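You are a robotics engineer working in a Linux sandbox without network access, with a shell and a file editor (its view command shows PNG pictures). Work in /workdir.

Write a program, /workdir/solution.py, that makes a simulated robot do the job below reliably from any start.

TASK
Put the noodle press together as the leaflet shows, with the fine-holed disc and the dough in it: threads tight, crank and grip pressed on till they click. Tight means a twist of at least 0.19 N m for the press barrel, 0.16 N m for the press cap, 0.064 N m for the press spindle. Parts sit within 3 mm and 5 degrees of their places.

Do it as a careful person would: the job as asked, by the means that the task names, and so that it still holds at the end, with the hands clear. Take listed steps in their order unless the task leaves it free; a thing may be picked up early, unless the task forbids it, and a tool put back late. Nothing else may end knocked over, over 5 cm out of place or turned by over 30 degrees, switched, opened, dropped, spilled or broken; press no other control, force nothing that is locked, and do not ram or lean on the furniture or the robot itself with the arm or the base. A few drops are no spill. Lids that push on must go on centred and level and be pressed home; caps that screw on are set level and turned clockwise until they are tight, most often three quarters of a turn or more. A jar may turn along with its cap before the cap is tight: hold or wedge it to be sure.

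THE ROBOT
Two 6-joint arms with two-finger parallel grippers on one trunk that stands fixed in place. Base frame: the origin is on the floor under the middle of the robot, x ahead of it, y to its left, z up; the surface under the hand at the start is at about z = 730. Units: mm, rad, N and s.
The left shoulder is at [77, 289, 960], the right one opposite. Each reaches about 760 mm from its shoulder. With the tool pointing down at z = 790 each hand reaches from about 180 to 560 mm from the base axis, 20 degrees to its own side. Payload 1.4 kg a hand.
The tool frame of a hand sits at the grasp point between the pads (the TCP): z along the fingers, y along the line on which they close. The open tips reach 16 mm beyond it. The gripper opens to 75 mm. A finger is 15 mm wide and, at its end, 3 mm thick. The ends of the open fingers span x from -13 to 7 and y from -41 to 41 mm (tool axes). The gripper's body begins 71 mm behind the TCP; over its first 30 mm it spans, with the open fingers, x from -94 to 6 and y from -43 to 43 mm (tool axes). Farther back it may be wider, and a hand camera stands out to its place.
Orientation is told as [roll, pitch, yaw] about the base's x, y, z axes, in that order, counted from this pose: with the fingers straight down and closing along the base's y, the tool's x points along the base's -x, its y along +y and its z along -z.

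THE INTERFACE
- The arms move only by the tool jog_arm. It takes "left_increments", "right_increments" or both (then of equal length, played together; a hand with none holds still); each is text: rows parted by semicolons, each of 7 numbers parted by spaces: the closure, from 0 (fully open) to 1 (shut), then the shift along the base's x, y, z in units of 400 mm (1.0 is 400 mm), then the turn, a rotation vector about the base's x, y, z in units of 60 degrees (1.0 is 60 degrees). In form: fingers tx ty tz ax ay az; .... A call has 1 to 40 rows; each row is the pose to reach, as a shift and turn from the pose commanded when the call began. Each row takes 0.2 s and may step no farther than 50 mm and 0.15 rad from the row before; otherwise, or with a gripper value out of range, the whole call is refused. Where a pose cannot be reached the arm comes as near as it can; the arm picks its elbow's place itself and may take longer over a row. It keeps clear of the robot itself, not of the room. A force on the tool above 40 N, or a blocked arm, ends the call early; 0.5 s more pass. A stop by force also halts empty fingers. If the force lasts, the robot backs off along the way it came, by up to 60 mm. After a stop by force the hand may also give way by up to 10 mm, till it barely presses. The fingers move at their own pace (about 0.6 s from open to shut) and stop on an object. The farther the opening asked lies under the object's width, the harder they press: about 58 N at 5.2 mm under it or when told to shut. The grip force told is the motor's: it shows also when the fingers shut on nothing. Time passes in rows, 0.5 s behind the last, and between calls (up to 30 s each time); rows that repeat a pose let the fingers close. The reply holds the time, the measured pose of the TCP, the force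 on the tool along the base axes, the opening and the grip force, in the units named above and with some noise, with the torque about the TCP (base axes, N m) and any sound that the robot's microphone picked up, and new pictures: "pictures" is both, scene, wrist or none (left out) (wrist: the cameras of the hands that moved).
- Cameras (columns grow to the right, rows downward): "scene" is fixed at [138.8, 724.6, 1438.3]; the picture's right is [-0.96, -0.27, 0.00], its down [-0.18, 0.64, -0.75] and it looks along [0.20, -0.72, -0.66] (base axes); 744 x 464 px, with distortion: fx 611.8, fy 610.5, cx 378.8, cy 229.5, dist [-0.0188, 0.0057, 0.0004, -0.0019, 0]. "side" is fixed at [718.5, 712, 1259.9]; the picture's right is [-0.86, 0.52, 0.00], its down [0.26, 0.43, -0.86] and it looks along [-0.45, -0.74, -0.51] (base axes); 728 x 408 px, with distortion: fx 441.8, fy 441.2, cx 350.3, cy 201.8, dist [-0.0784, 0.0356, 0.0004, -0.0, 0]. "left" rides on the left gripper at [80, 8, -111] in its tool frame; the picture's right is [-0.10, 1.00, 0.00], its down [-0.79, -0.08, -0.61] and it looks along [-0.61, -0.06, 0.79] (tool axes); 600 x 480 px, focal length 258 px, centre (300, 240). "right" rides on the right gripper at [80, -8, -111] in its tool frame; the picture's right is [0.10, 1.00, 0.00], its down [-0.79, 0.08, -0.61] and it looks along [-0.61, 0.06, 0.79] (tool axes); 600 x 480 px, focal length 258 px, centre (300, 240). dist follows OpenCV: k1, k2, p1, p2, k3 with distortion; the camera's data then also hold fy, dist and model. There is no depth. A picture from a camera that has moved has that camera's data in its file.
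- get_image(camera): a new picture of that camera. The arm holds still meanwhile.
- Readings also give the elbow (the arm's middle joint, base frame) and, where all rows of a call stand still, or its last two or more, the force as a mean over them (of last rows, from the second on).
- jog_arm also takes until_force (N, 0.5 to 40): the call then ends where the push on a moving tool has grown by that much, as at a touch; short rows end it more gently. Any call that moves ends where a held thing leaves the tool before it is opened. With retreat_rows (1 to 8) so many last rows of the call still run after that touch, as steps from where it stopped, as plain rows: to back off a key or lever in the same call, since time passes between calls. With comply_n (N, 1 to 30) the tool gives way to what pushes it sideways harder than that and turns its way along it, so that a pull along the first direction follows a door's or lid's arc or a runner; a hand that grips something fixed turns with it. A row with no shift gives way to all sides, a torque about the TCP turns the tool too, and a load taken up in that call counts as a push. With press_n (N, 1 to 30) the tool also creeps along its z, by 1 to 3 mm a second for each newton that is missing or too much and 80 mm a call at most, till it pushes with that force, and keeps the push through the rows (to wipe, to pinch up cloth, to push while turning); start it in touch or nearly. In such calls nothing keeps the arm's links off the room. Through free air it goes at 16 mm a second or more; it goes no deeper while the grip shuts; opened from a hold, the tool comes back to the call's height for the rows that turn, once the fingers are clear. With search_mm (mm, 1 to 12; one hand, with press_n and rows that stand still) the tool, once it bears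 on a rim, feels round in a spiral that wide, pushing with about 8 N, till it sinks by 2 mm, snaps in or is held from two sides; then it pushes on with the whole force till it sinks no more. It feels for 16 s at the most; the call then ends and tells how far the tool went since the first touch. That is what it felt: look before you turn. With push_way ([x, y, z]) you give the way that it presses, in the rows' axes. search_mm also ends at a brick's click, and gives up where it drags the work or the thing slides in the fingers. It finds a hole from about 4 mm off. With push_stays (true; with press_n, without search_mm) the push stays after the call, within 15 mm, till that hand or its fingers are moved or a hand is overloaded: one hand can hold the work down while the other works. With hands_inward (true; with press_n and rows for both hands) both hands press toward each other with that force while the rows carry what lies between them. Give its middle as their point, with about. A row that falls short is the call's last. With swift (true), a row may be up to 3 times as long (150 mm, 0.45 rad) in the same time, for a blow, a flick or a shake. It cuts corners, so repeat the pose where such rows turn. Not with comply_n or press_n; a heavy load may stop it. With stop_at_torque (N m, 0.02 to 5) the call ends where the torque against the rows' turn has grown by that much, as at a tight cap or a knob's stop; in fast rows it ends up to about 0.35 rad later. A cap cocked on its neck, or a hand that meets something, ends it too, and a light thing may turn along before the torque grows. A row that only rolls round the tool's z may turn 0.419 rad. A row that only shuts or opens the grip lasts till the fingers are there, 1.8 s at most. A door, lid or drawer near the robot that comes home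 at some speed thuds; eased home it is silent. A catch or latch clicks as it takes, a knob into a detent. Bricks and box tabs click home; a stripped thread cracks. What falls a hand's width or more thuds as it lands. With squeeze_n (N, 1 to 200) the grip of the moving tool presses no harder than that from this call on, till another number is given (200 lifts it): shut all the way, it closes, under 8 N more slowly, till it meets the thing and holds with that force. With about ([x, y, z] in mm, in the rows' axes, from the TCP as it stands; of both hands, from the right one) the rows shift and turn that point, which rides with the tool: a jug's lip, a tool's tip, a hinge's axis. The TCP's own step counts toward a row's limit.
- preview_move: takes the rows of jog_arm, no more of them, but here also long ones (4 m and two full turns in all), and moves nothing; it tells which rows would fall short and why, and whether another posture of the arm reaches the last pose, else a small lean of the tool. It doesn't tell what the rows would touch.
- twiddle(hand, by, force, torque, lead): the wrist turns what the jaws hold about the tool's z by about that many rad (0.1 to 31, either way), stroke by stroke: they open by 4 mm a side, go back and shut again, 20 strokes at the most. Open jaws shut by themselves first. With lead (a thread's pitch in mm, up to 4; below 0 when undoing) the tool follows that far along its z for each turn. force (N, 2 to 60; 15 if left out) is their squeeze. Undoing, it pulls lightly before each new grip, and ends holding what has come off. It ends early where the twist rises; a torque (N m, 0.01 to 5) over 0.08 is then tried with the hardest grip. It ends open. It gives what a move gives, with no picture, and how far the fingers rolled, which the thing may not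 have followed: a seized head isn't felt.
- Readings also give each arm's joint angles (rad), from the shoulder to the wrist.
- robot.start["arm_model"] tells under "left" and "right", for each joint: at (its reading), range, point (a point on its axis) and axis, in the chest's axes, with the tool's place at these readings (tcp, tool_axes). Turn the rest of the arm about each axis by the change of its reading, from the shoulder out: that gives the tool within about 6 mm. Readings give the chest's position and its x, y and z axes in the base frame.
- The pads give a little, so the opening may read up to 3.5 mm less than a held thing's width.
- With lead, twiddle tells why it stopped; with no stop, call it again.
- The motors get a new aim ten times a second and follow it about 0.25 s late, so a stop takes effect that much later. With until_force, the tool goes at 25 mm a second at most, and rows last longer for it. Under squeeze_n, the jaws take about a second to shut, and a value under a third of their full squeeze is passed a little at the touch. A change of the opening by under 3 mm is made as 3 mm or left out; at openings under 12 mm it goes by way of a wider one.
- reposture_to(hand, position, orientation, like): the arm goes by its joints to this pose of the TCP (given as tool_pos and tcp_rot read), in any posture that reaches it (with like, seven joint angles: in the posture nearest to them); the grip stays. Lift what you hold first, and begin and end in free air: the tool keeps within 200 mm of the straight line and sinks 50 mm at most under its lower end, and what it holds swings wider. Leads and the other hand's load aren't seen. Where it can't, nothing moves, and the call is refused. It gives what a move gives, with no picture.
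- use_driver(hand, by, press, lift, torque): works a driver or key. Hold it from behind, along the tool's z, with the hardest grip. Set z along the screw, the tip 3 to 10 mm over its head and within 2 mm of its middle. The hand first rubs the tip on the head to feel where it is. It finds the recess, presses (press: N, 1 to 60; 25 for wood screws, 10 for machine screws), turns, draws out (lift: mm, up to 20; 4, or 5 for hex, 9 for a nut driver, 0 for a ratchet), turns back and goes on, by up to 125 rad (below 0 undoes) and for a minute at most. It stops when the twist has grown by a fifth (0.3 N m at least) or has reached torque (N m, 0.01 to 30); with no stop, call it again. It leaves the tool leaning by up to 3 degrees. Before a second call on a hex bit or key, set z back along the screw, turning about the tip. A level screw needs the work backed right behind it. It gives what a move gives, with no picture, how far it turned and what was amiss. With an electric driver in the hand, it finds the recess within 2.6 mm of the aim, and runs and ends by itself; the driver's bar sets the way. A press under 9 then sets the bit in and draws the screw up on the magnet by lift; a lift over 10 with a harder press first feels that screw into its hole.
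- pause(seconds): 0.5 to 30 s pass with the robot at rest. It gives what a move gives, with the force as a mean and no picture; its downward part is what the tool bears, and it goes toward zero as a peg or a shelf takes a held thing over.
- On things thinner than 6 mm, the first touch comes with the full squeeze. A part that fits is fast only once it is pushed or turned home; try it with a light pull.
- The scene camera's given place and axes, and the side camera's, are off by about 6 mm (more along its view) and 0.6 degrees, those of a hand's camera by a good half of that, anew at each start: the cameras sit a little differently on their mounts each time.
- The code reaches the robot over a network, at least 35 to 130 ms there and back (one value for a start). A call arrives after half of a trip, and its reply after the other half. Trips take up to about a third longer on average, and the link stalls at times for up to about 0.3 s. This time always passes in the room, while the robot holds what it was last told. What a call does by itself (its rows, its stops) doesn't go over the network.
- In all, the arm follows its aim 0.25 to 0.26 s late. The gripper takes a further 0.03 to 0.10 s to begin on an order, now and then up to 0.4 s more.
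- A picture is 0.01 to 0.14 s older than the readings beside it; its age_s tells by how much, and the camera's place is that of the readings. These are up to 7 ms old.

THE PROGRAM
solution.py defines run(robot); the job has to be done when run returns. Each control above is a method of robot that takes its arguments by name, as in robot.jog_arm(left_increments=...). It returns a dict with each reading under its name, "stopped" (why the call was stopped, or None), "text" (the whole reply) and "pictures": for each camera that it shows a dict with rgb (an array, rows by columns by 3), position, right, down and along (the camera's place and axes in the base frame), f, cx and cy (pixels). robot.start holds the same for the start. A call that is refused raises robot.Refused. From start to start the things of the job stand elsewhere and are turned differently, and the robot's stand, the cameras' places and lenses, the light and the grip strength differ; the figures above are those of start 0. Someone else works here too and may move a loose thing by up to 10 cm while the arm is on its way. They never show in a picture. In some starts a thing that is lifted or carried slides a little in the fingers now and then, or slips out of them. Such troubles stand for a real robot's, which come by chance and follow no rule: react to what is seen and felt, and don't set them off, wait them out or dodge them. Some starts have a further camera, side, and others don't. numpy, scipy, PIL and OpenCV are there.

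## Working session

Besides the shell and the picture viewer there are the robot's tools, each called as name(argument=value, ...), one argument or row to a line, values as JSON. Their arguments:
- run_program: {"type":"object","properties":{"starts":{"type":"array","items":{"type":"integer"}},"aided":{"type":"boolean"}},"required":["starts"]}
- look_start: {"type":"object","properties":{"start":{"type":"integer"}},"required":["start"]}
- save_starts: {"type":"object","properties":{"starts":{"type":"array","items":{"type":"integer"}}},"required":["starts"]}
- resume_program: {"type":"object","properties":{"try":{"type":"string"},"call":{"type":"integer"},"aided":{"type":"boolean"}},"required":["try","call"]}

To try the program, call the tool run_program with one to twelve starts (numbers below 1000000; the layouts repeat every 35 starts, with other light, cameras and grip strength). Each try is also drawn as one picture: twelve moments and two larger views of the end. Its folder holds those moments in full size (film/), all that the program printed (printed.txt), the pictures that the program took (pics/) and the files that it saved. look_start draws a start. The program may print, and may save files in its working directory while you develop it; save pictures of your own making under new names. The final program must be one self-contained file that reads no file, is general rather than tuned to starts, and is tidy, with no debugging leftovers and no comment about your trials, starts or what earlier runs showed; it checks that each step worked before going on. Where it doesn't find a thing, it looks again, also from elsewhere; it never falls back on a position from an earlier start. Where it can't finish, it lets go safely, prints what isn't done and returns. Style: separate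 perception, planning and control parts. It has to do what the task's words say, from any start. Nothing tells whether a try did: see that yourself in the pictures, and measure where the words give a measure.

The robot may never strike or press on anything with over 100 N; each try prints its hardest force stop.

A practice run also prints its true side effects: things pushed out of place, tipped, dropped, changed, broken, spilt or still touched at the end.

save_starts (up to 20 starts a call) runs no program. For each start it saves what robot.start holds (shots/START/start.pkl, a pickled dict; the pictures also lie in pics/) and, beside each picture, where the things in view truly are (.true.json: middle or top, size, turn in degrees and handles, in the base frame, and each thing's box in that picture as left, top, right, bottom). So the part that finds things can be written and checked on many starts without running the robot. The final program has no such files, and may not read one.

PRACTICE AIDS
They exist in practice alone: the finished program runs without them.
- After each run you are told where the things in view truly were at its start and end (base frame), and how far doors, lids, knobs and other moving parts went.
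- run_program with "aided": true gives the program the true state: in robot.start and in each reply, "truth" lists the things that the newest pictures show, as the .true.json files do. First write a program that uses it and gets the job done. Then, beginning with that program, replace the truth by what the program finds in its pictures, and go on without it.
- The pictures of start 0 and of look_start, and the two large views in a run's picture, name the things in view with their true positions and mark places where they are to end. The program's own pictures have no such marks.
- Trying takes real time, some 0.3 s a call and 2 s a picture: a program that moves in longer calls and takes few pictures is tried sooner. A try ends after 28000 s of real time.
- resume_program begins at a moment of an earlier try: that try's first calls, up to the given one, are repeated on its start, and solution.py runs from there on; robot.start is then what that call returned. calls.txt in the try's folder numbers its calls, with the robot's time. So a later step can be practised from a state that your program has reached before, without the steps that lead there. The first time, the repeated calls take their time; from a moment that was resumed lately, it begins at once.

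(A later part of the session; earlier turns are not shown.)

```bash
cd /workdir && cat src/50_hand.py src/60_mover.py
```

```text
# =============================================================================
# Control: moving one hand
# =============================================================================

class Hand:
    """An arm with its gripper and camera, moved in terms of where the tool truly is.

    Friction makes each joint rest a dead band behind its command; lead is how far the command is ahead
    of the joint, and play the way that the joint moved last.
    """

    DEAD_BAND = np.array([5, 15.5, 9.5, 12, 7.5, 8.5]) * 1e-3
    STIFFNESS = np.array([75, 75, 75, 20, 20, 20.0])
    IDLE, RUN_UP = 7e-4, 0.018
    ROW_SHIFT, ROW_TURN, MOST_ROWS = 45.0, 0.14, 40

    def __init__(self, robot, side, calibration):
        self.robot, self.side, self.calibration = robot, side, calibration
        self.chain = calibration.chains[side]
        self.lead, self.play = np.zeros(6), np.zeros(6)
        self.closure, self.cargo = 0.0, None
        self.read(robot.start)

    def read(self, reply):
        self.reply = reply
        self.q = np.array(reply[self.side + "_joint angles"])[Chain.MOVING]
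        finer = self.chain.ik(read_pose(reply, self.side))
        if np.all(np.abs(finer - self.q) < 0.01):
            self.q = (self.q + finer) / 2
        self.opening = reply[self.side + "_grip_width"]
        self.force = np.array(reply[self.side + "_ft_force"])
        self.torque = np.array(reply[self.side + "_wrist_torque"])

    @property
    def joints(self):
        return self.q + self.calibration.bend(self.side, self.q, self.play)

    @property
    def pose(self):
        return self.chain.fk(self.joints)

    @property
    def posture(self):
        return Posture(self.joints, self.opening, self.cargo)

    def shot(self):
        picture = self.robot.get_image(camera=self.side)["pictures"][self.side]
        shot = Shot(self.side, picture, self.q, self.play, self.opening)
        shot.mask_hand(self.calibration.mount(self.side))
        self.calibration.locate(shot)
        return shot

    def jog(self, commands, closure=None, **options):
        """Sends commanded poses (as the motors read them), one a row."""
        self.closure = self.closure if closure is None else closure
        start = self.chain.fk(self.q + self.lead)
        rows = np.c_[np.full(len(commands), self.closure), (commands[:, :3, 3] - start[:3, 3]) / 400,
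                     turn_vector(commands[:, :3, :3] @ start[:3, :3].T) / np.radians(60)]
        text = ";".join(" ".join("%.6f" % value for value in row) for row in rows)
        reply = self.robot.jog_arm(**{self.side + "_increments": text, "pictures": "none", **options})
        self.read(reply)
        return reply

    def stay(self, rows, closure=None, **options):
        """Rows that stand still, for the fingers or for pressing."""
        return self.jog(np.tile(self.chain.fk(self.q + self.lead), (rows, 1, 1)), closure, **options)

    def follow(self, path, closure=None, rest=0, touch=False, **options):
        """Goes through true joint angles, one a row. Returns the last reply; early, if it was stopped.

        With touch, what the joints fall short by counts as pressing on something and not as sag.
        """
        path = list(path)
        limits = np.array([self.ROW_SHIFT, self.ROW_TURN]) * (3 if options.get("swift") else 1)
        while True:
            true, q, lead, play, run = self.joints, self.q, self.lead, self.play, np.zeros(6)
            commands = [self.chain.fk(q + lead)]
            while path and len(commands) < self.MOST_ROWS - 6 - rest:
                target = path.pop(0)
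                moving = np.abs(target - true) > self.IDLE
                way = np.where(moving, np.sign(target - true), play)
                run = np.where(way == play, run, 0) + moving * np.abs(target - true)
                true, play = np.where(moving, target, true), way
                q = np.where(moving, true - self.calibration.bend(self.side, true, play), q)
                lead = np.where(moving, play * self.DEAD_BAND, lead)
                command = self.chain.fk(q + lead)
                count = int(max(np.divide(gap(commands[-1], command), limits))) + 1
                commands += list(blend(commands[-1], command, np.arange(1, count + 1) / count))
            extra = {} if not path else {"pictures": "none"}
            reply = self.jog(np.array(commands[1:] + commands[-1:] * (0 if path else rest)), closure, **{**options, **extra})
            self.play, self.lead = play, lead + q - self.q
            if not touch:
                self.lead = np.where(run > 0.008, lead, np.clip(self.lead, -1.4 * self.DEAD_BAND, 1.4 * self.DEAD_BAND))
            if reply["stopped"] or "out of reach" in reply["text"]:
                self.lead = np.zeros(6)
                return reply
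            if not path:
                return reply

    def line(self, target, speed=30.0, start=None):
        """Joint angles on the straight way to a pose, speed mm apart at most."""
        start = self.pose if start is None else start
        distance, angle = gap(start, target)
        count = int(max(distance, 300 * angle) / speed) + 1
        return self.chain.ik(blend(start, target, np.arange(1, count + 1) / count))

    def move(self, target, speed=30.0, **options):
        return self.follow(self.line(target, speed), **options)

    def settle(self, target, point=np.zeros(3), within=0.5, tries=8):
        """Brings a point of the tool's frame exactly to where the target pose has it, from above.

        Small steps stick and slip, so every joint takes a short run-up each time.
        """
        goal = self.chain.ik(target)
        travel = goal - self.chain.ik(shifted(target, 9 * Z))
        way = np.where(travel < 0, -1.0, 1.0)
        run = way * np.maximum(np.abs(travel), self.RUN_UP)
        for attempt in range(tries):
            self.follow([(self.joints + goal - run) / 2] * (gap(self.pose, target)[0] > 15) + [goal - run] * 2
                        + [goal - run * share for share in (2 / 3, 1 / 3, 0)])
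            miss = (place(self.pose, point[None]) - place(target, point[None]))[0]
            if np.hypot(miss[0], miss[1]) < within * (1 + 0.1 * attempt) and abs(miss[2]) < 3 * within:
                break
        return miss

    def set_jaws(self, opening, squeeze=200.0, rows=2):
        return self.stay(rows, 1 - opening / FULL_OPENING, squeeze_n=squeeze)

    def push(self, force, point, rows=4, **options):
        """Lets the arm bear on what it touches with a force at a point, by commanding the joints' give."""
        torques = self.chain.torques(self.joints, force, point)
        lead = torques / self.STIFFNESS + np.clip(torques / 0.3, -1, 1) * self.DEAD_BAND
        command = self.q + lead
        shares = np.r_[np.arange(1, rows + 1) / rows, 1, 1][:, None]
        reply = self.jog(self.chain.fk(self.q + self.lead + shares * (lead - self.lead)), **options)
        self.lead = np.zeros(6) if reply["stopped"] else command - self.q
        return reply

    def relax(self):
        """Commands the joints to where they are, so that the arm bears on nothing."""
        reply = self.jog(self.chain.fk(self.q + np.array([[0.5], [0.0]]) * self.lead))
        self.lead = np.zeros(6)
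        return reply
# =============================================================================
# Control: taking parts up, carrying them and setting them down
# =============================================================================

class Trouble(Exception):
    """Something did not go as planned."""


def standing_belief(thing, shift=8.0, spin=0.15, tilt=0.008):
    """A belief about a thing that rests on something level."""
    middle = place(thing.pose, thing.shape.middle[None])[0]
    return Belief(thing.shape, thing.pose, [shift, shift, 1.5, tilt, tilt, spin], pose(middle))


def held_belief(hand, slide=2.0):
    """A belief about what the hand holds: centred by the jaws, free to slide and swing between them."""
    return Belief(hand.cargo.shape, hand.pose @ hand.cargo.pose, [slide, 1.5, slide, 0.015, 0.025 * slide, 0.015],
                  hand.pose @ pose([0, 0, 8]))


class Mover:
    """Moves the hands through the room, and parts with them."""

    def __init__(self, robot, calibration, room, planner):
        self.room, self.planner = room, planner
        self.hands = {side: Hand(robot, side, calibration) for side in SIDES}

    @staticmethod
    def check(reply):
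        if reply["stopped"] or "out of reach" in reply["text"]:
            raise Trouble("the arm was stopped: %s" % (reply["stopped"] or "out of reach"))

    def travel(self, hand, tool, opening=None, skip=()):
        """Takes the hand to a pose on a free way; an empty hand takes the opening meanwhile."""
        self.room.postures = {side: each.posture for side, each in self.hands.items()}
        if opening is not None:
            self.room.postures[hand.side].opening = max(opening, hand.opening)
        path = self.room.route(hand.side, hand.chain.ik(tool), skip)
        if path is None:
            raise Trouble("there is no free way for the %s hand" % hand.side)
        self.check(hand.follow(path, None if opening is None else 1 - opening / FULL_OPENING))

    def park(self, hand):
        tool = hand.chain.fk(self.planner.parked[hand.side].q)
        if gap(hand.pose, tool)[0] > 20:
            self.travel(hand, tool)

    def survey(self, calibration):
        """Takes pictures all over the workplace and calibrates the arms by them."""
        def glide(hand, q):
            self.check(hand.follow(self.room.steps(hand.side, [hand.joints, q], 36)))

        glide(self.hands["left"], self.planner.parked["left"].q)
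        for side in SIDES[::-1]:
            hand = self.hands[side]
            for tool in survey_poses(hand.chain, side):
                glide(hand, hand.chain.ik(tool))
                calibration.add(hand.shot())
            glide(hand, self.planner.parked[side].q)
            calibration.measure_fingers(side)
        calibration.guess_board()
        return calibration.solve((60, 40, 25, 15, 8, 5, 3, 2, 2))

    def look_at(self, point, **wishes):
        """A near picture of a point, by a hand that is free."""
        free = [side for side, hand in self.hands.items() if hand.cargo is None]
        view = viewpoint(self.room, self.planner.parked, point, free, **wishes)
        if view is None:
            raise Trouble("no hand can look at %s" % np.rint(point))
        self.park(self.hands[other_side(view[0])])
        self.travel(self.hands[view[0]], view[1], FULL_OPENING)
        return self.hands[view[0]].shot()

    def grip(self, hand, name, part, hold, grasp):
        """Closes the hand on a part, after a last look at it. Returns the pose that it was seen at."""
        thing = self.room.things[name]
        self.travel(hand, withdrawn(thing.pose @ grasp, self.planner.STAND_OFF), hold.jaws)
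        belief, shots = standing_belief(thing, 15, tilt=0.02 if part.rolls else 0.008), [hand.shot()]
        scan_shape(belief, shots, level_steps(30, 1.5, (-0.08, 0, 0.08)))
        fit_shapes([belief], shots, (5, 3, 2))
        if belief.match < 0.5:
            raise Trouble("the %s is not where it was" % name)
        tool = belief.pose @ grasp
        self.check(hand.move(withdrawn(tool, 22), 15))
        self.check(hand.move(tool, 6))
        hand.set_jaws(0, part.squeeze, 6)
        if abs(hand.opening + 1.2 - hold.width) > 3.2:
            raise Trouble("the jaws closed to %.0f mm on the %s" % (hand.opening, name))
        return belief.pose

    def pick(self, name, transfer):
        hand = self.hands[transfer.side]
        seen = self.grip(hand, name, PARTS[name], transfer.hold, transfer.grasp)
        hand.cargo = Thing(self.room.things.pop(name).shape, inverse(hand.pose) @ seen)
        self.check(hand.move(shifted(hand.pose, self.planner.RISE * Z), 8))
        self.look_in_hand(hand)
        return hand

    def look_in_hand(self, hand):
        belief = held_belief(hand, 3.0)
        fit_shapes([belief], [hand.shot()], (8, 4, 2))
        hand.cargo.pose = inverse(hand.pose) @ belief.pose

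    def let_go(self, hand, name, hold, where):
        """Opens the hand and draws it away from the part, which is then taken to be at where."""
        hand.set_jaws(hold.jaws)
        hand.cargo = None
        self.room.things[name] = Thing(SHAPES[name], where)
        self.check(hand.move(withdrawn(hand.pose, self.planner.STAND_OFF), 10))

    def set_down(self, hand, name, transfer):
        tool = transfer.release @ inverse(hand.cargo.pose @ transfer.grasp)
        self.travel(hand, shifted(tool, 30 * Z))
        self.check(hand.move(shifted(tool, -2 * Z), 5, touch=True))
        self.let_go(hand, name, transfer.hold, transfer.goal)

    def fetch(self, name, ends):
        """Takes a part up so that it can go to one of the end stands, if need be after setting it down anew."""
        for _ in range(5):
            transfers = self.planner.transfers(name, ends, ("block",))
            if not transfers:
                raise Trouble("no hand can bring the %s to its place" % name)
            self.park(self.hands[other_side(transfers[0].side)])
            hand = self.pick(name, transfers[0])
            if len(transfers) == 1:
                return hand, transfers[0]
            self.set_down(hand, name, transfers[0])
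        raise Trouble("the %s does not come to lie well" % name)
```

run_program(
  starts=[24,25,26,27,28,29,30,31,32,33,34],
  aided=true,
)

```text
start 24: the program ran to its end; ended at 104 s after 66 calls; force stops 0; side effects: none; picture: runs/018_start24/film.png
truly, at the start (base frame, mm): fine-holed disc middle [379.0, 85.0, 753.0], turned -90.0 degrees; dough roll middle [545.0, -10.0, 783.0], turned 126.0 degrees; press piston middle [548.0, 193.0, 754.0], turned -136.0 degrees; press barrel middle [298.0, -196.0, 767.0], turned 141.0 degrees; press cap middle [405.0, -131.0, 757.0], turned -85.0 degrees; press spindle middle [559.0, -460.0, 801.0], turned -90.0 degrees; press crank middle [449.0, -465.0, 764.0], turned -90.0 degrees; wooden crank grip middle [588.0, -535.0, 753.0], turned -134.0 degrees; star disc middle [379.0, 0.0, 753.0], turned -90.0 degrees; ribbon disc middle [379.0, 170.0, 753.0], turned -90.0 degrees; blue parts board middle [469.0, -170.0, 753.0], turned -90.0 degrees; press ring middle [509.0, -140.0, 751.0], turned -90.0 degrees
truly, at the end (base frame, mm): fine-holed disc middle [379.0, 85.0, 753.0], turned -90.0 degrees; dough roll middle [545.0, -10.0, 783.0], turned 126.0 degrees; press piston middle [548.0, 193.0, 754.0], turned -136.0 degrees; press barrel middle [298.0, -196.0, 767.0], turned 141.0 degrees; press cap middle [405.0, -131.0, 757.0], turned -85.0 degrees; press spindle middle [559.0, -460.0, 801.0], turned -90.0 degrees; press crank middle [449.0, -465.0, 764.0], turned -90.0 degrees; wooden crank grip middle [588.0, -535.0, 753.0], turned -134.0 degrees; stock pot middle [804.0, -700.0, 826.0], turned -78.0 degrees; stock pot lid middle [804.0, -700.0, 944.0], turned -78.0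 degrees; ribbon disc middle [379.0, 170.0, 753.0], turned -90.0 degrees; blue parts board middle [469.0, -170.0, 753.0], turned -90.0 degrees; press ring middle [509.0, -140.0, 751.0], turned -90.0 degrees
{'left': 901, 'right': 1288} [ 476.88 -168.51    0.  ] [469.0, -170.0, 753.0] 72 127

start 25: the program ran to its end; ended at 105 s after 68 calls; force stops 0; side effects: none; picture: runs/018_start25/film.png
truly, at the start (base frame, mm): fine-holed disc middle [379.0, 85.0, 753.0], turned -90.0 degrees; dough roll middle [624.0, 0.0, 783.0], turned 121.0 degrees; press piston middle [446.0, 166.0, 754.0], turned -19.0 degrees; press barrel middle [635.0, -259.0, 767.0], turned 140.0 degrees; press cap middle [355.0, -112.0, 757.0], turned 82.0 degrees; press spindle middle [559.0, -460.0, 801.0], turned -90.0 degrees; press crank middle [449.0, -465.0, 764.0], turned -90.0 degrees; wooden crank grip middle [587.0, -140.0, 753.0], turned -35.0 degrees; star disc middle [379.0, 0.0, 753.0], turned -90.0 degrees; ribbon disc middle [379.0, 170.0, 753.0], turned -90.0 degrees; blue parts board middle [469.0, -170.0, 753.0], turned -90.0 degrees; press ring middle [509.0, -140.0, 751.0], turned -90.0 degrees
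truly, at the end (base frame, mm): fine-holed disc middle [379.0, 85.0, 753.0], turned -90.0 degrees; dough roll middle [624.0, 0.0, 783.0], turned 121.0 degrees; press piston middle [454.0, 221.0, 754.0], turned -18.0 degrees; press barrel middle [635.0, -259.0, 767.0], turned 135.0 degrees; press cap middle [355.0, -112.0, 757.0], turned 82.0 degrees; press spindle middle [559.0, -460.0, 801.0], turned -90.0 degrees; press crank middle [449.0, -465.0, 764.0], turned -90.0 degrees; wooden crank grip middle [587.0, -140.0, 753.0], turned -35.0 degrees; blue parts board middle [469.0, -170.0, 753.0], turned -90.0 degrees; press ring middle [509.0, -140.0, 751.0], turned -90.0 degrees; ribbon disc middle [379.0, 170.0, 753.0], turned -90.0 degrees; stock pot middle [804.0, -700.0, 826.0], turned -78.0 degrees; stock pot lid middle [804.0, -700.0, 944.0], turned -78.0 degrees
{'left': 857, 'right': 1267} [ 461.54 -180.29   -0.03] [469.0, -170.0, 753.0] 73 138

start 26: the program ran to its end; ended at 106 s after 68 calls; force stops 0; side effects: none; picture: runs/018_start26/film.png
truly, at the start (base frame, mm): fine-holed disc middle [279.0, 235.0, 753.0], turned -90.0 degrees; dough roll middle [370.0, 181.0, 783.0], turned 2.0 degrees; press piston middle [298.0, -9.0, 754.0], turned -39.0 degrees; press barrel middle [415.0, -171.0, 767.0], turned 129.0 degrees; press cap middle [510.0, 17.0, 757.0], turned -108.0 degrees; press spindle middle [459.0, -310.0, 801.0], turned -90.0 degrees; press crank middle [349.0, -315.0, 764.0], turned -90.0 degrees; wooden crank grip middle [335.0, -214.0, 753.0], turned -71.0 degrees; star disc middle [279.0, 150.0, 753.0], turned -90.0 degrees; press ring middle [409.0, 10.0, 751.0], turned -90.0 degrees; blue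 parts board middle [369.0, -20.0, 753.0], turned -90.0 degrees; ribbon disc middle [279.0, 320.0, 753.0], turned -90.0 degrees
truly, at the end (base frame, mm): fine-holed disc middle [279.0, 235.0, 753.0], turned -90.0 degrees; dough roll middle [370.0, 181.0, 783.0], turned 2.0 degrees; press piston middle [298.0, -9.0, 754.0], turned -39.0 degrees; press barrel middle [415.0, -171.0, 767.0], turned 129.0 degrees; press cap middle [510.0, 17.0, 757.0], turned -108.0 degrees; press spindle middle [459.0, -310.0, 801.0], turned -90.0 degrees; press crank middle [349.0, -315.0, 764.0], turned -90.0 degrees; wooden crank grip middle [335.0, -214.0, 753.0], turned -71.0 degrees; stock pot lid middle [704.0, -550.0, 944.0], turned -78.0 degrees; stock pot middle [704.0, -550.0, 826.0], turned -78.0 degrees; ribbon disc middle [279.0, 320.0, 753.0], turned -90.0 degrees; star disc middle [279.0, 150.0, 753.0], turned -90.0 degrees
{'left': 1384, 'right': 1378} [371.49 -16.88   0.01] [369.0, -20.0, 753.0] 73 140

start 27: the program ran to its end; ended at 112 s after 68 calls; force stops 0; side effects: none; picture: runs/018_start27/film.png
truly, at the start (base frame, mm): fine-holed disc middle [379.0, 85.0, 753.0], turned -90.0 degrees; dough roll middle [690.0, 6.0, 755.0], turned -92.0 degrees; press piston middle [485.0, 227.0, 754.0], turned -135.0 degrees; press barrel middle [624.0, -255.0, 767.0], turned -39.0 degrees; press cap middle [605.0, -537.0, 757.0], turned 169.0 degrees; press spindle middle [559.0, -460.0, 801.0], turned -90.0 degrees; press crank middle [449.0, -465.0, 764.0], turned -90.0 degrees; wooden crank grip middle [278.0, -98.0, 747.0], turned -173.0 degrees; ribbon disc middle [379.0, 170.0, 753.0], turned -90.0 degrees; star disc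 middle [379.0, 0.0, 753.0], turned -90.0 degrees
truly, at the end (base frame, mm): fine-holed disc middle [379.0, 85.0, 753.0], turned -90.0 degrees; dough roll middle [690.0, 6.0, 755.0], turned -92.0 degrees; press piston middle [485.0, 227.0, 754.0], turned -135.0 degrees; press barrel middle [626.0, -256.0, 767.0], turned -39.0 degrees; press cap middle [605.0, -537.0, 757.0], turned 169.0 degrees; press spindle middle [559.0, -460.0, 801.0], turned -90.0 degrees; press crank middle [449.0, -465.0, 764.0], turned -90.0 degrees; wooden crank grip middle [278.0, -98.0, 747.0], turned -173.0 degrees; stock pot middle [804.0, -700.0, 826.0], turned -78.0 degrees; stock pot lid middle [804.0, -700.0, 944.0], turned -78.0 degrees; ribbon disc middle [379.0, 170.0, 753.0], turned -90.0 degrees; blue parts board middle [469.0, -170.0, 753.0], turned -90.0 degrees; press ring middle [509.0, -140.0, 751.0], turned -90.0 degrees
{'left': 842, 'right': 1203} [ 479.89 -155.85    0.04] [469.0, -170.0, 753.0] 94 154

start 28: the program ran to its end; ended at 104 s after 66 calls; force stops 0; side effects: none; picture: runs/018_start28/film.png
truly, at the start (base frame, mm): fine-holed disc middle [429.0, 185.0, 753.0], turned -90.0 degrees; dough roll middle [490.0, 236.0, 783.0], turned 10.0 degrees; press piston middle [431.0, -21.0, 754.0], turned 59.0 degrees; press barrel middle [434.0, -142.0, 767.0], turned 43.0 degrees; press cap middle [377.0, -363.0, 757.0], turned 143.0 degrees; press spindle middle [609.0, -360.0, 801.0], turned -90.0 degrees; press crank middle [499.0, -365.0, 764.0], turned -90.0 degrees; wooden crank grip middle [503.0, -153.0, 753.0], turned -170.0 degrees; star disc middle [429.0, 100.0, 753.0], turned -90.0 degrees; blue parts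 board middle [519.0, -70.0, 753.0], turned -90.0 degrees; press ring middle [559.0, -40.0, 751.0], turned -90.0 degrees; ribbon disc middle [429.0, 270.0, 753.0], turned -90.0 degrees
truly, at the end (base frame, mm): fine-holed disc middle [429.0, 185.0, 753.0], turned -90.0 degrees; dough roll middle [490.0, 236.0, 783.0], turned 10.0 degrees; press piston middle [431.0, -21.0, 754.0], turned 59.0 degrees; press barrel middle [434.0, -142.0, 767.0], turned 43.0 degrees; press cap middle [377.0, -363.0, 757.0], turned 143.0 degrees; press spindle middle [609.0, -360.0, 801.0], turned -90.0 degrees; press crank middle [499.0, -365.0, 764.0], turned -90.0 degrees; wooden crank grip middle [503.0, -153.0, 753.0], turned -170.0 degrees; blue parts board middle [519.0, -70.0, 753.0], turned -90.0 degrees; press ring middle [559.0, -40.0, 751.0], turned -90.0 degrees; ribbon disc middle [429.0, 270.0, 753.0], turned -90.0 degrees; star disc middle [429.0, 100.0, 753.0], turned -90.0 degrees; stock pot middle [854.0, -600.0, 826.0], turned -78.0 degrees
{'left': 1069, 'right': 1274} [517.89 -92.06  -0.04] [519.0, -70.0, 753.0] 72 133

start 29: the program ran to its end; ended at 104 s after 66 calls; force stops 0; side effects: none; picture: runs/018_start29/film.png
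truly, at the start (base frame, mm): fine-holed disc middle [379.0, 135.0, 753.0], turned -90.0 degrees; dough roll middle [486.0, 195.0, 783.0], turned -108.0 degrees; press piston middle [374.0, -20.0, 754.0], turned 53.0 degrees; press barrel middle [431.0, -105.0, 767.0], turned 29.0 degrees; press cap middle [605.0, -237.0, 757.0], turned -179.0 degrees; press spindle middle [559.0, -410.0, 801.0], turned -90.0 degrees; press crank middle [449.0, -415.0, 764.0], turned -90.0 degrees; wooden crank grip middle [434.0, -193.0, 753.0], turned 64.0 degrees; ribbon disc middle [379.0, 220.0, 753.0], turned -90.0 degrees; blue parts board middle [469.0, -120.0, 753.0], turned -90.0 degrees; press ring middle [509.0, -90.0, 751.0], turned -90.0 degrees; star disc middle [379.0, 50.0, 753.0], turned -90.0 degrees
truly, at the end (base frame, mm): fine-holed disc middle [379.0, 135.0, 753.0], turned -90.0 degrees; dough roll middle [486.0, 195.0, 783.0], turned -108.0 degrees; press piston middle [374.0, -20.0, 754.0], turned 53.0 degrees; press barrel middle [431.0, -105.0, 767.0], turned 29.0 degrees; press cap middle [605.0, -237.0, 757.0], turned -179.0 degrees; press spindle middle [559.0, -410.0, 801.0], turned -90.0 degrees; press crank middle [449.0, -415.0, 764.0], turned -90.0 degrees; wooden crank grip middle [434.0, -193.0, 753.0], turned 64.0 degrees; blue parts board middle [469.0, -120.0, 753.0], turned -90.0 degrees; press ring middle [509.0, -90.0, 751.0], turned -90.0 degrees; ribbon disc middle [379.0, 220.0, 753.0], turned -90.0 degrees; stock pot middle [804.0, -650.0, 826.0], turned -78.0 degrees; stock pot lid middle [804.0, -650.0, 944.0], turned -78.0 degrees; star disc middle [379.0, 50.0, 753.0], turned -90.0 degrees
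{'left': 979, 'right': 1334} [ 467.   -134.84   -0.03] [469.0, -120.0, 753.0] 77 130

start 30: the program ran to its end; ended at 114 s after 70 calls; force stops 0; side effects: none; picture: runs/018_start30/film.png
truly, at the start (base frame, mm): fine-holed disc middle [229.0, 235.0, 753.0], turned -90.0 degrees; dough roll middle [288.0, -39.0, 783.0], turned -176.0 degrees; press piston middle [477.0, 90.0, 754.0], turned -139.0 degrees; press barrel middle [438.0, -60.0, 767.0], turned 80.0 degrees; press cap middle [420.0, -167.0, 757.0], turned -71.0 degrees; press spindle middle [409.0, -310.0, 801.0], turned -90.0 degrees; press crank middle [299.0, -315.0, 764.0], turned -90.0 degrees; wooden crank grip middle [223.0, 66.0, 753.0], turned -173.0 degrees; star disc middle [229.0, 150.0, 753.0], turned -90.0 degrees; press ring middle [359.0, 10.0, 751.0], turned -90.0 degrees; blue parts board middle [319.0, -20.0, 753.0], turned -90.0 degrees; ribbon disc middle [229.0, 320.0, 753.0], turned -90.0 degrees; stock pot lid middle [654.0, -550.0, 944.0], turned -78.0 degrees
truly, at the end (base frame, mm): fine-holed disc middle [229.0, 235.0, 753.0], turned -90.0 degrees; dough roll middle [288.0, -39.0, 783.0], turned -176.0 degrees; press piston middle [477.0, 90.0, 754.0], turned -139.0 degrees; press barrel middle [438.0, -60.0, 767.0], turned 80.0 degrees; press cap middle [420.0, -167.0, 757.0], turned -71.0 degrees; press spindle middle [409.0, -310.0, 801.0], turned -90.0 degrees; press crank middle [299.0, -315.0, 764.0], turned -90.0 degrees; wooden crank grip middle [223.0, 66.0, 753.0], turned -173.0 degrees; stock pot lid middle [654.0, -550.0, 944.0], turned -78.0 degrees; stock pot middle [654.0, -550.0, 826.0], turned -78.0 degrees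; ribbon disc middle [229.0, 320.0, 753.0], turned -90.0 degrees; star disc middle [229.0, 150.0, 753.0], turned -90.0 degrees
{'left': 963, 'right': 1013} [319.27 -26.18  -0.03] [319.0, -20.0, 753.0] 78 140

start 31: the program ran to its end; ended at 103 s after 68 calls; force stops 0; side effects: none; picture: runs/018_start31/film.png
truly, at the start (base frame, mm): fine-holed disc middle [329.0, 135.0, 753.0], turned -90.0 degrees; dough roll middle [639.0, -14.0, 753.0], turned -112.0 degrees; press piston middle [364.0, -105.0, 754.0], turned 104.0 degrees; press barrel middle [592.0, -420.0, 767.0], turned 166.0 degrees; press cap middle [461.0, -306.0, 757.0], turned -143.0 degrees; press spindle middle [509.0, -410.0, 801.0], turned -90.0 degrees; press crank middle [399.0, -415.0, 764.0], turned -90.0 degrees; wooden crank grip middle [524.0, -447.0, 753.0], turned 175.0 degrees; star disc middle [329.0, 50.0, 753.0], turned -90.0 degrees; ribbon disc middle [329.0, 220.0, 753.0], turned -90.0 degrees; press ring middle [459.0, -90.0, 751.0], turned -90.0 degrees; blue parts board middle [419.0, -120.0, 753.0], turned -90.0 degrees
truly, at the end (base frame, mm): fine-holed disc middle [329.0, 135.0, 753.0], turned -90.0 degrees; dough roll middle [639.0, -14.0, 753.0], turned -112.0 degrees; press piston middle [364.0, -105.0, 754.0], turned 104.0 degrees; press barrel middle [592.0, -420.0, 767.0], turned 166.0 degrees; press cap middle [461.0, -306.0, 757.0], turned -143.0 degrees; press spindle middle [509.0, -410.0, 801.0], turned -90.0 degrees; press crank middle [399.0, -415.0, 764.0], turned -90.0 degrees; wooden crank grip middle [524.0, -447.0, 753.0], turned 175.0 degrees; stock pot lid middle [754.0, -650.0, 944.0], turned -78.0 degrees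; stock pot middle [754.0, -650.0, 826.0], turned -78.0 degrees; ribbon disc middle [329.0, 220.0, 753.0], turned -90.0 degrees; star disc middle [329.0, 50.0, 753.0], turned -90.0 degrees
{'left': 1016, 'right': 1288} [ 416.31 -126.58   -0.01] [419.0, -120.0, 753.0] 73 136

start 32: the program ran to its end; ended at 107 s after 68 calls; force stops 0; side effects: none; picture: runs/018_start32/film.png
truly, at the start (base frame, mm): fine-holed disc middle [279.0, 185.0, 753.0], turned -90.0 degrees; dough roll middle [575.0, -127.0, 771.0], turned 10.0 degrees; press piston middle [566.0, 43.0, 748.0], turned 145.0 degrees; press barrel middle [204.0, -75.0, 767.0], turned 46.0 degrees; press cap middle [320.0, -36.0, 757.0], turned -99.0 degrees; press spindle middle [459.0, -360.0, 801.0], turned -90.0 degrees; press crank middle [349.0, -365.0, 764.0], turned -90.0 degrees; wooden crank grip middle [247.0, -339.0, 753.0], turned 132.0 degrees; star disc middle [279.0, 100.0, 753.0], turned -90.0 degrees; blue parts board middle [369.0, -70.0, 753.0], turned -90.0 degrees; press ring middle [409.0, -40.0, 751.0], turned -90.0 degrees; ribbon disc middle [279.0, 270.0, 753.0], turned -90.0 degrees; noodle press leaflet middle [726.0, 54.0, 863.0], turned -90.0 degrees
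truly, at the end (base frame, mm): fine-holed disc middle [279.0, 185.0, 753.0], turned -90.0 degrees; dough roll middle [575.0, -127.0, 771.0], turned 10.0 degrees; press piston middle [566.0, 43.0, 748.0], turned 145.0 degrees; press barrel middle [204.0, -75.0, 767.0], turned 46.0 degrees; press cap middle [320.0, -36.0, 757.0], turned -99.0 degrees; press spindle middle [459.0, -360.0, 801.0], turned -90.0 degrees; press crank middle [349.0, -365.0, 764.0], turned -90.0 degrees; wooden crank grip middle [247.0, -339.0, 753.0], turned 132.0 degrees; stock pot lid middle [704.0, -600.0, 944.0], turned -78.0 degrees; stock pot middle [704.0, -600.0, 826.0], turned -78.0 degrees; ribbon disc middle [279.0, 270.0, 753.0], turned -90.0 degrees; star disc middle [279.0, 100.0, 753.0], turned -90.0 degrees
{'left': 1186, 'right': 1329} [372.77 -68.29   0.01] [369.0, -70.0, 753.0] 78 142

start 33: the program ran to its end; ended at 100 s after 68 calls; force stops 0; side effects: none; picture: runs/018_start33/film.png
truly, at the start (base frame, mm): fine-holed disc middle [279.0, 135.0, 753.0], turned -90.0 degrees; dough roll middle [529.0, 73.0, 783.0], turned 119.0 degrees; press piston middle [472.0, 252.0, 754.0], turned -11.0 degrees; press barrel middle [497.0, -316.0, 767.0], turned 65.0 degrees; press cap middle [302.0, -81.0, 757.0], turned -143.0 degrees; press spindle middle [459.0, -410.0, 801.0], turned -90.0 degrees; press crank middle [349.0, -415.0, 764.0], turned -90.0 degrees; wooden crank grip middle [470.0, -153.0, 753.0], turned -155.0 degrees; star disc middle [279.0, 50.0, 753.0], turned -90.0 degrees; ribbon disc middle [279.0, 220.0, 753.0], turned -90.0 degrees; blue parts board middle [369.0, -120.0, 753.0], turned -90.0 degrees; press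 ring middle [409.0, -90.0, 751.0], turned -90.0 degrees
truly, at the end (base frame, mm): fine-holed disc middle [279.0, 135.0, 753.0], turned -90.0 degrees; dough roll middle [529.0, 73.0, 783.0], turned 119.0 degrees; press piston middle [498.0, 204.0, 754.0], turned -12.0 degrees; press barrel middle [497.0, -316.0, 767.0], turned 135.0 degrees; press cap middle [302.0, -81.0, 757.0], turned -143.0 degrees; press spindle middle [459.0, -410.0, 801.0], turned -90.0 degrees; press crank middle [349.0, -415.0, 764.0], turned -90.0 degrees; wooden crank grip middle [470.0, -153.0, 753.0], turned -155.0 degrees; stock pot lid middle [704.0, -650.0, 944.0], turned -78.0 degrees; stock pot middle [704.0, -650.0, 826.0], turned -78.0 degrees; ribbon disc middle [279.0, 220.0, 753.0], turned -90.0 degrees; star disc middle [279.0, 50.0, 753.0], turned -90.0 degrees
{'left': 1070, 'right': 1336} [ 365.16 -119.36    0.  ] [369.0, -120.0, 753.0] 79 127

start 34: the program ran to its end; ended at 104 s after 68 calls; force stops 0; side effects: none; picture: runs/018_start34/film.png
truly, at the start (base frame, mm): fine-holed disc middle [279.0, 235.0, 753.0], turned -90.0 degrees; dough roll middle [575.0, 23.0, 771.0], turned -14.0 degrees; press piston middle [434.0, 193.0, 754.0], turned -96.0 degrees; press barrel middle [507.0, -88.0, 767.0], turned 96.0 degrees; press cap middle [375.0, -405.0, 757.0], turned -32.0 degrees; press spindle middle [459.0, -310.0, 801.0], turned -90.0 degrees; press crank middle [349.0, -315.0, 764.0], turned -90.0 degrees; wooden crank grip middle [531.0, -162.0, 753.0], turned 84.0 degrees; star disc middle [279.0, 150.0, 753.0], turned -90.0 degrees; press ring middle [409.0, 10.0, 751.0], turned -90.0 degrees; blue parts board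 middle [369.0, -20.0, 753.0], turned -90.0 degrees; ribbon disc middle [279.0, 320.0, 753.0], turned -90.0 degrees; noodle press leaflet middle [731.0, 199.0, 863.0], turned -87.0 degrees
truly, at the end (base frame, mm): fine-holed disc middle [279.0, 235.0, 753.0], turned -90.0 degrees; dough roll middle [575.0, 23.0, 771.0], turned -14.0 degrees; press piston middle [434.0, 193.0, 754.0], turned -96.0 degrees; press barrel middle [507.0, -88.0, 767.0], turned 96.0 degrees; press cap middle [375.0, -405.0, 757.0], turned -32.0 degrees; press spindle middle [459.0, -310.0, 801.0], turned -90.0 degrees; press crank middle [349.0, -315.0, 764.0], turned -90.0 degrees; wooden crank grip middle [531.0, -162.0, 753.0], turned 84.0 degrees; stock pot lid middle [704.0, -550.0, 944.0], turned -78.0 degrees; stock pot middle [704.0, -550.0, 826.0], turned -78.0 degrees; ribbon disc middle [279.0, 320.0, 753.0], turned -90.0 degrees; star disc middle [279.0, 150.0, 753.0], turned -90.0 degrees
{'left': 1280, 'right': 1263} [369.9  -24.15  -0.02] [369.0, -20.0, 753.0] 77 126
```

```bash
cd /workdir && cat dev/collect2.py dev/debug.py dev/lib.py dev/w.py dev/go.sh dev/x8.py
```

```text
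def run(robot):
    t0=time.time(); r=Rec(robot); cal=Calibration(robot.start); room=Room(cal); gp=GraspPlanner(room); m=Mover(r,cal,room,gp)
    start={k:v for k,v in robot.start.items() if k not in('pictures','text','truth')}; start['pictures']={h:{k:v for k,v in robot.start['pictures'][h].items() if k!='rgb'} for h in SIDES}
    agree=m.survey(cal); D=dict(start=start,errors=cal.errors,board=cal.board,shots=[pack(x) for x in cal.shots],truth=dict(r.truth),close={}); t1=time.time()
    try:
        T=r.truth; c=T['blue parts board']['centre']; B=pose([*cal.board[:2],0],turn(cal.board[2]*Z))@pose([-c[0],-c[1],0])
        C={n:place(B,np.array([t['centre']]))[0] for n,t in T.items() if 'board' not in n and 'leaflet' not in n and t['centre'][2]<850}
        for n,p in C.items():
            room.things[n]=Thing(SHAPES['spindle'],pose(np.r_[p[:2],742])) if 'spindle' in n else Thing(Shape(Block([-40,-40,-10],[40,40,T[n]['foot_top_z'][1]-p[2]])),pose(p))
        for n in sorted(C,key=lambda n:-C[n][1]):
            try: D['close'][n]=pack(m.look_at(C[n]))
            except Trouble as e: print(n,e)
        D['truth2']=dict(r.truth)
    finally:
        pickle.dump(D,open('survey.pkl','wb')); print(agree,cal.board,c,'%.0f %.0f'%(t1-t0,time.time()-t0))
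import pickle,time,os,base64,zlib
np.set_printoptions(precision=2,suppress=True,linewidth=200)
class Rec:
    """logs calls; texts go to texts.txt"""
    def __init__(s,robot):
        s.r=robot; s.start=robot.start; s.Refused=robot.Refused; s.n=0; s.log=[]; s.truth={}; s.f=open('texts.txt','w'); s.keep('start',{},s.start); s.pic=0
    def keep(s,name,kw,r):
        d={k:v for k,v in r.items() if k!='pictures'}; d['call']=name; d['kw']=kw; s.log.append(d)
        for t in r.get('truth') or []: s.truth[t['name']]=t
        s.f.write('--- %d %s %s\n%s\n'%(s.n,name,{k:(v if 'incr' not in k else '%d rows, last %s'%(v.count(';')+1,v.split(';')[-1])) for k,v in kw.items()},r.get('text'))); s.f.flush()
    def __getattr__(s,name):
        def call(**kw):
            s.n+=1
            t0=time.time(); r=getattr(s.r,name)(**kw); s.f.write('wall %.1f\n'%(time.time()-t0)); s.keep(name,kw,r); return r
        return call
    def save(s): pickle.dump(s.log,open('log.pkl','wb'))
def crop(s,P,half=45,size=400,rot=True):
    c=s.project(np.array([P],float))[0]; h=half*s.focal/max(30,(np.array(P)-s.camera[:3,3])@s.camera[:3,2]); k=size/2/h
    M=np.array([[k,0,size/2-k*c[0]],[0,k,size/2-k*c[1]]])
    if rot: M=np.array([[-1,0,size],[0,-1,size]])@np.vstack([M,[0,0,1]])
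    return cv2.warpAffine(s.rgb[:,:,::-1].copy(),M,(size,size),flags=cv2.INTER_CUBIC),M
def overlay(s,bs,cam=None,screens=(),size=400,half=None):
    cam=s.camera if cam is None else cam
    C=np.vstack([place(b.pose,b.shape.corners[b.shape.corners[:,0]<(70 if len(bs)>1 else 999)]) for b in bs]); P=(C.min(0)+C.max(0))/2
    im,M=crop(s,P,half or np.linalg.norm(C-P,axis=1).max()*1.1+8,size)
    for b in bs:
        t=EdgeTrace(b,s,cam,list(screens)+[(o.shape,o.pose) for o in bs if o is not b])
        for p,o in zip(t.pixels@M[:,:2].T+M[:,2],t.outline):
            cv2.circle(im,(int(p[0]*16),int(p[1]*16)),14,(0,255,0) if o else (255,0,255),-1,cv2.LINE_AA,4)
    return im
def pack(s):
    d={k:v for k,v in s.__dict__.items() if k not in('tones','slopes','free','frame','_tones')}; d['rgb']=cv2.imencode('.png',s.rgb)[1]; return d
def unpack(d):
    s=Shot.__new__(Shot); s.__dict__.update(d); s.rgb=cv2.imdecode(d['rgb'],1); s.mask_hand(inverse(s.tool)@s.camera); return s
import sys,glob,pickle,os,json,time
sys.path.insert(0,'/workdir/dev')
for _f in sorted(glob.glob('/workdir/src/*.py')): exec(compile(open(_f).read(),_f,'exec'),globals())
np.set_printoptions(precision=2,suppress=True,linewidth=200)
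exec(open('/workdir/dev/debug.py').read())
def rundir(n): return sorted(glob.glob('/workdir/runs/%s*'%n))[0]
def grid(ims,w=4,name='a'):
    ims=ims+[ims[0]*0]*(-len(ims)%w); cv2.imwrite('/workdir/dev/v/%s.jpg'%name,np.vstack([np.hstack(ims[i:i+w]) for i in range(0,len(ims),w)]),[1,90])
class FakeRobot:
    Refused=Exception
def offline(run,mark):
    import base64,zlib
    st=pickle.loads(zlib.decompress(base64.b64decode(open(rundir(run)+'/state_%s.txt'%mark).read())))
    cal=Calibration(st['start']); cal.errors=st['errors']; cal.board=st['board']; room=Room(cal)
    for n,P in st['P'].items(): room.things[n]=Thing(SHAPES[n.split('#')[0]],P)
    gp=GraspPlanner(room); room.postures=dict(gp.parked); return cal,room,gp
# harness: W(robot) with mark/resume
NAMES={'ring':'press ring','disc':'fine-holed disc','barrel':'press barrel','dough':'dough roll','piston':'press piston','cap':'press cap','spindle':'press spindle','crank':'press crank','grip':'wooden crank grip'}
SURVEY=[(300,130,960,10,0),(260,260,990,-50,10),(250,420,960,60,5),(380,380,940,10,20),(430,180,930,-20,15),(380,20,930,35,10),(260,30,940,-75,0),(300,200,960,-95,-10),(250,330,970,0,0)]
rad=np.radians
def at(P,p): return place(P,np.array([p],float))[0]
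_fit=fit_shapes; FITS=[]; REC=[None]
def shape_name(sh): return next((k for k,v in SHAPES.items() if v is sh),'x')
def fit_shapes(bs,shots,reaches=(7,3,2),screens=(),shakes=None):
    cams=_fit(bs,shots,reaches,screens,shakes); n=REC[0].n; label='_'.join(shape_name(b.shape) for b in bs)
    cv2.imwrite('v%03d_%s.jpg'%(n,label),np.hstack([overlay(x,bs,c,screens) for x,c in zip(shots,cams)]))
    FITS.append((n,label,[pack(x) for x in shots],cams,[b.pose for b in bs]))
    for b in bs: print('  fit',n,shape_name(b.shape),'step',b.step[:3],np.degrees(b.step[3:]),'m %.2f s %.2f'%(b.match,b.seen),'d',b.doubt[:3])
    return cams
_tr=GraspPlanner.transfers
def _transfers(self,name,ends,close=()):
    t0=time.time(); T=_tr(self,name,ends,close); print('  plan',name,'%.1fs'%(time.time()-t0),[(t.side,int(round(np.degrees(t.hold.tilt))),t.hold.width,t.goal[:3,3].round().tolist(),round(t.goal[2,2])) for t in T]); return T
GraspPlanner.transfers=_transfers
class W:
    def __init__(s,robot,state):
        s.r=REC[0]=Rec(robot); st=pickle.loads(zlib.decompress(base64.b64decode(state)))
        s.start=st['start']; s.cal=Calibration(s.start); s.cal.errors=st['errors']; s.cal.board=st['board']; s.r.n=st.get('n',75); s.x=st.get('x',{})
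        s.room=Room(s.cal); s.gp=GraspPlanner(s.room); s.m=Mover(s.r,s.cal,s.room,s.gp); s.H=s.m.hands; s.L,s.R=s.H['left'],s.H['right']
        for n,P in st['P'].items():
            if n=='ring': P[2,3]=742
            s.room.things[n]=Thing(SHAPES[n.split('#')[0]],P)
        if 'block' not in st['P']:
            s.room.things['block']=Thing(SHAPES['block'],st['P']['spindle'])
            for k,dy in((1,-85),(2,85)): s.room.things['disc#%d'%k]=Thing(SHAPES['disc'],shifted(st['P']['disc'],[0,dy,0]))
        for h in SIDES:
            s.H[h].lead,s.H[h].play,s.H[h].closure=st['H'][h][:3]
            if len(st['H'][h])>3 and st['H'][h][3]: s.H[h].cargo=Thing(SHAPES[st['H'][h][3][0]],st['H'][h][3][1])
    def mark(s,name):
        st=dict(n=s.r.n,x=s.x,start=s.start,errors=s.cal.errors,board=s.cal.board,P={n:t.pose for n,t in s.room.things.items()},H={h:(H.lead,H.play,H.closure,H.cargo and (shape_name(H.cargo.shape),H.cargo.pose)) for h,H in s.H.items()})
        open('state_%s.txt'%name,'w').write(base64.b64encode(zlib.compress(pickle.dumps(st))).decode()); print('MARK',name,'call',s.r.n)
    def tr(s,*ns):
        for n in ns: t=s.r.truth.get(NAMES[n]); print('  truth',n,t and (t['centre'],t['yaw'],t['tilt'],t['foot_top_z']))
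    def st(s,H,tag=''): print('  st',s.r.n,tag,H.side,'pos',H.pose[:3,3],'F',H.force,'T',H.torque,'w',H.opening,'gf',H.reply[H.side+'_gripper_force'],H.reply['stopped'],s.extra(H.reply))
    def extra(s,r): return [l for l in r['text'].split('\n') if not any(l.startswith(k) for k in('t:','left_','right_','chest','left joints','right joints','stops so'))]
    def P(s,n): return s.room.things[n].pose
    def goal(s,H,seat):
        now=H.pose@H.cargo.pose
        return pose(seat[:3,3],turn_onto(now[:3,2],seat[:3,2])@now[:3,:3])@inverse(H.cargo.pose)
    def align(s,H,target,z,rounds=3,watch=None,within=.5):
        for k in range(rounds):
            shots=[H.shot()]+([watch.shot()] if watch else [])
            a=held_belief(H); a.spread*=[.2,.2,.2,.05,.02,.05]; b=standing_belief(s.room.things[target],5 if k==0 else 2)
            if k==0: scan_shape(b,shots,level_steps(12,1.2),[(a.shape,a.pose)])
            fit_shapes([a,b],shots,(5,3,2),shakes=[0,2][:len(shots)])
            H.cargo.pose=inverse(H.pose)@a.pose; s.room.things[target].pose=b.pose
            rel=inverse(b.pose)@a.pose; off=a.pose[:3,3]-at(b.pose,[0,0,z]); print('  off',off,'tilt',np.degrees(a.pose[:2,2]))
            if k and np.hypot(*off[:2])<within or k==rounds-1: break
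            n0=s.r.n; print('  miss',H.settle(s.goal(H,b.pose@pose([0,0,z])),H.cargo.pose[:3,3]),s.r.n-n0)
    def tw(s,H,n,**k):
        r=s.r.twiddle(hand=H.side,**k); H.read(r); H.lead=np.zeros(6); H.closure=1-H.opening/75; s.st(H,'twiddle %s'%k); s.r.get_image(camera=H.side); s.tr(*n); return r
    def done(s): s.r.save(); pickle.dump(FITS,open('fits.pkl','wb'))
def run(robot):
    w=W(robot,STATE)
    try: script(w)
    finally: w.done()
#!/bin/bash
# go.sh RUN MARK script : builds solution.py resuming from the mark
cd /workdir; d=$(ls -d runs/$1_* | head -1); echo "STATE='$(cat $d/state_$2.txt)'" > /tmp/state.py
python3 dev/build.py dev/debug.py dev/w.py /tmp/state.py $3; python3 -m py_compile solution.py; echo $d; grep "MARK $2 " $d/printed.txt
def script(w):
    L,R,m=w.L,w.R,w.m
    T0=R.pose; C=T0[:3,3].copy(); t0=time.time()
    def tool(yaw,dz=0): return pose(C+dz*Z,hand_axes(yaw))
    def yaw_now(): return heading(-R.pose[:3,0])
    def arc(a,b,step,drop=0,**k):
        n=int(abs(b-a)/step)+1; path=R.chain.ik(np.array([tool(a+(b-a)*i/n,-drop*i/n) for i in range(1,n+1)]))
        return R.follow([R.joints]+list(path),swift=True,**k)
    def rep(tag):
        r=R.reply; print(w.r.n,tag,'t %.0f wall %.0f'%(r['t'],time.time()-t0),'off',R.pose[:3,3]-C,'j6 %.2f'%R.q[5],'F',R.force,'T',R.torque,'w',R.opening,r['right_gripper_force'],'LF',np.array(r['left_ft_force']),r['stopped'],w.extra(r))
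    def look():
        s=R.shot(); b=standing_belief(Thing(SHAPES['barrel'],B[0]),2); fit_shapes([b],[s],(5,3,2)); B[0]=b.pose; print('   top',at(b.pose,[0,0,110])); w.tr('barrel'); return at(b.pose,[0,0,95])
    B=[pose((R.pose@R.cargo.pose)[:3,3])]; R.cargo=None
    hi,lo=rad(100),rad(-70)
    R.set_jaws(0,10,2); rep('light')
    arc(yaw_now(),lo,.14,1,rest=2,touch=True); rep('turned'); look()
    for k in range(7):
        arc(lo,hi,.28,closure=1-66/75,squeeze_n=200); rep('back'); C[:2]=look()[:2]; C[2]=at(B[0],[0,0,95])[2]
        R.move(tool(hi)); R.set_jaws(0,8,1); rep('shut')
        arc(hi,lo,.14 if k%2 else .25,1.5,rest=2,touch=True); rep('turned')
        if k==2: w.mark('barrel3')
    look()
    for F in(5,12,18,27,40,200):
        arc(yaw_now(),rad(0),.28,closure=1-66/75,squeeze_n=200); R.set_jaws(0,F,1); rep('shut %d'%F); arc(0,-.5,.07,rest=2,touch=True); rep('turned'); R.shot(); w.tr('barrel','ring')
```

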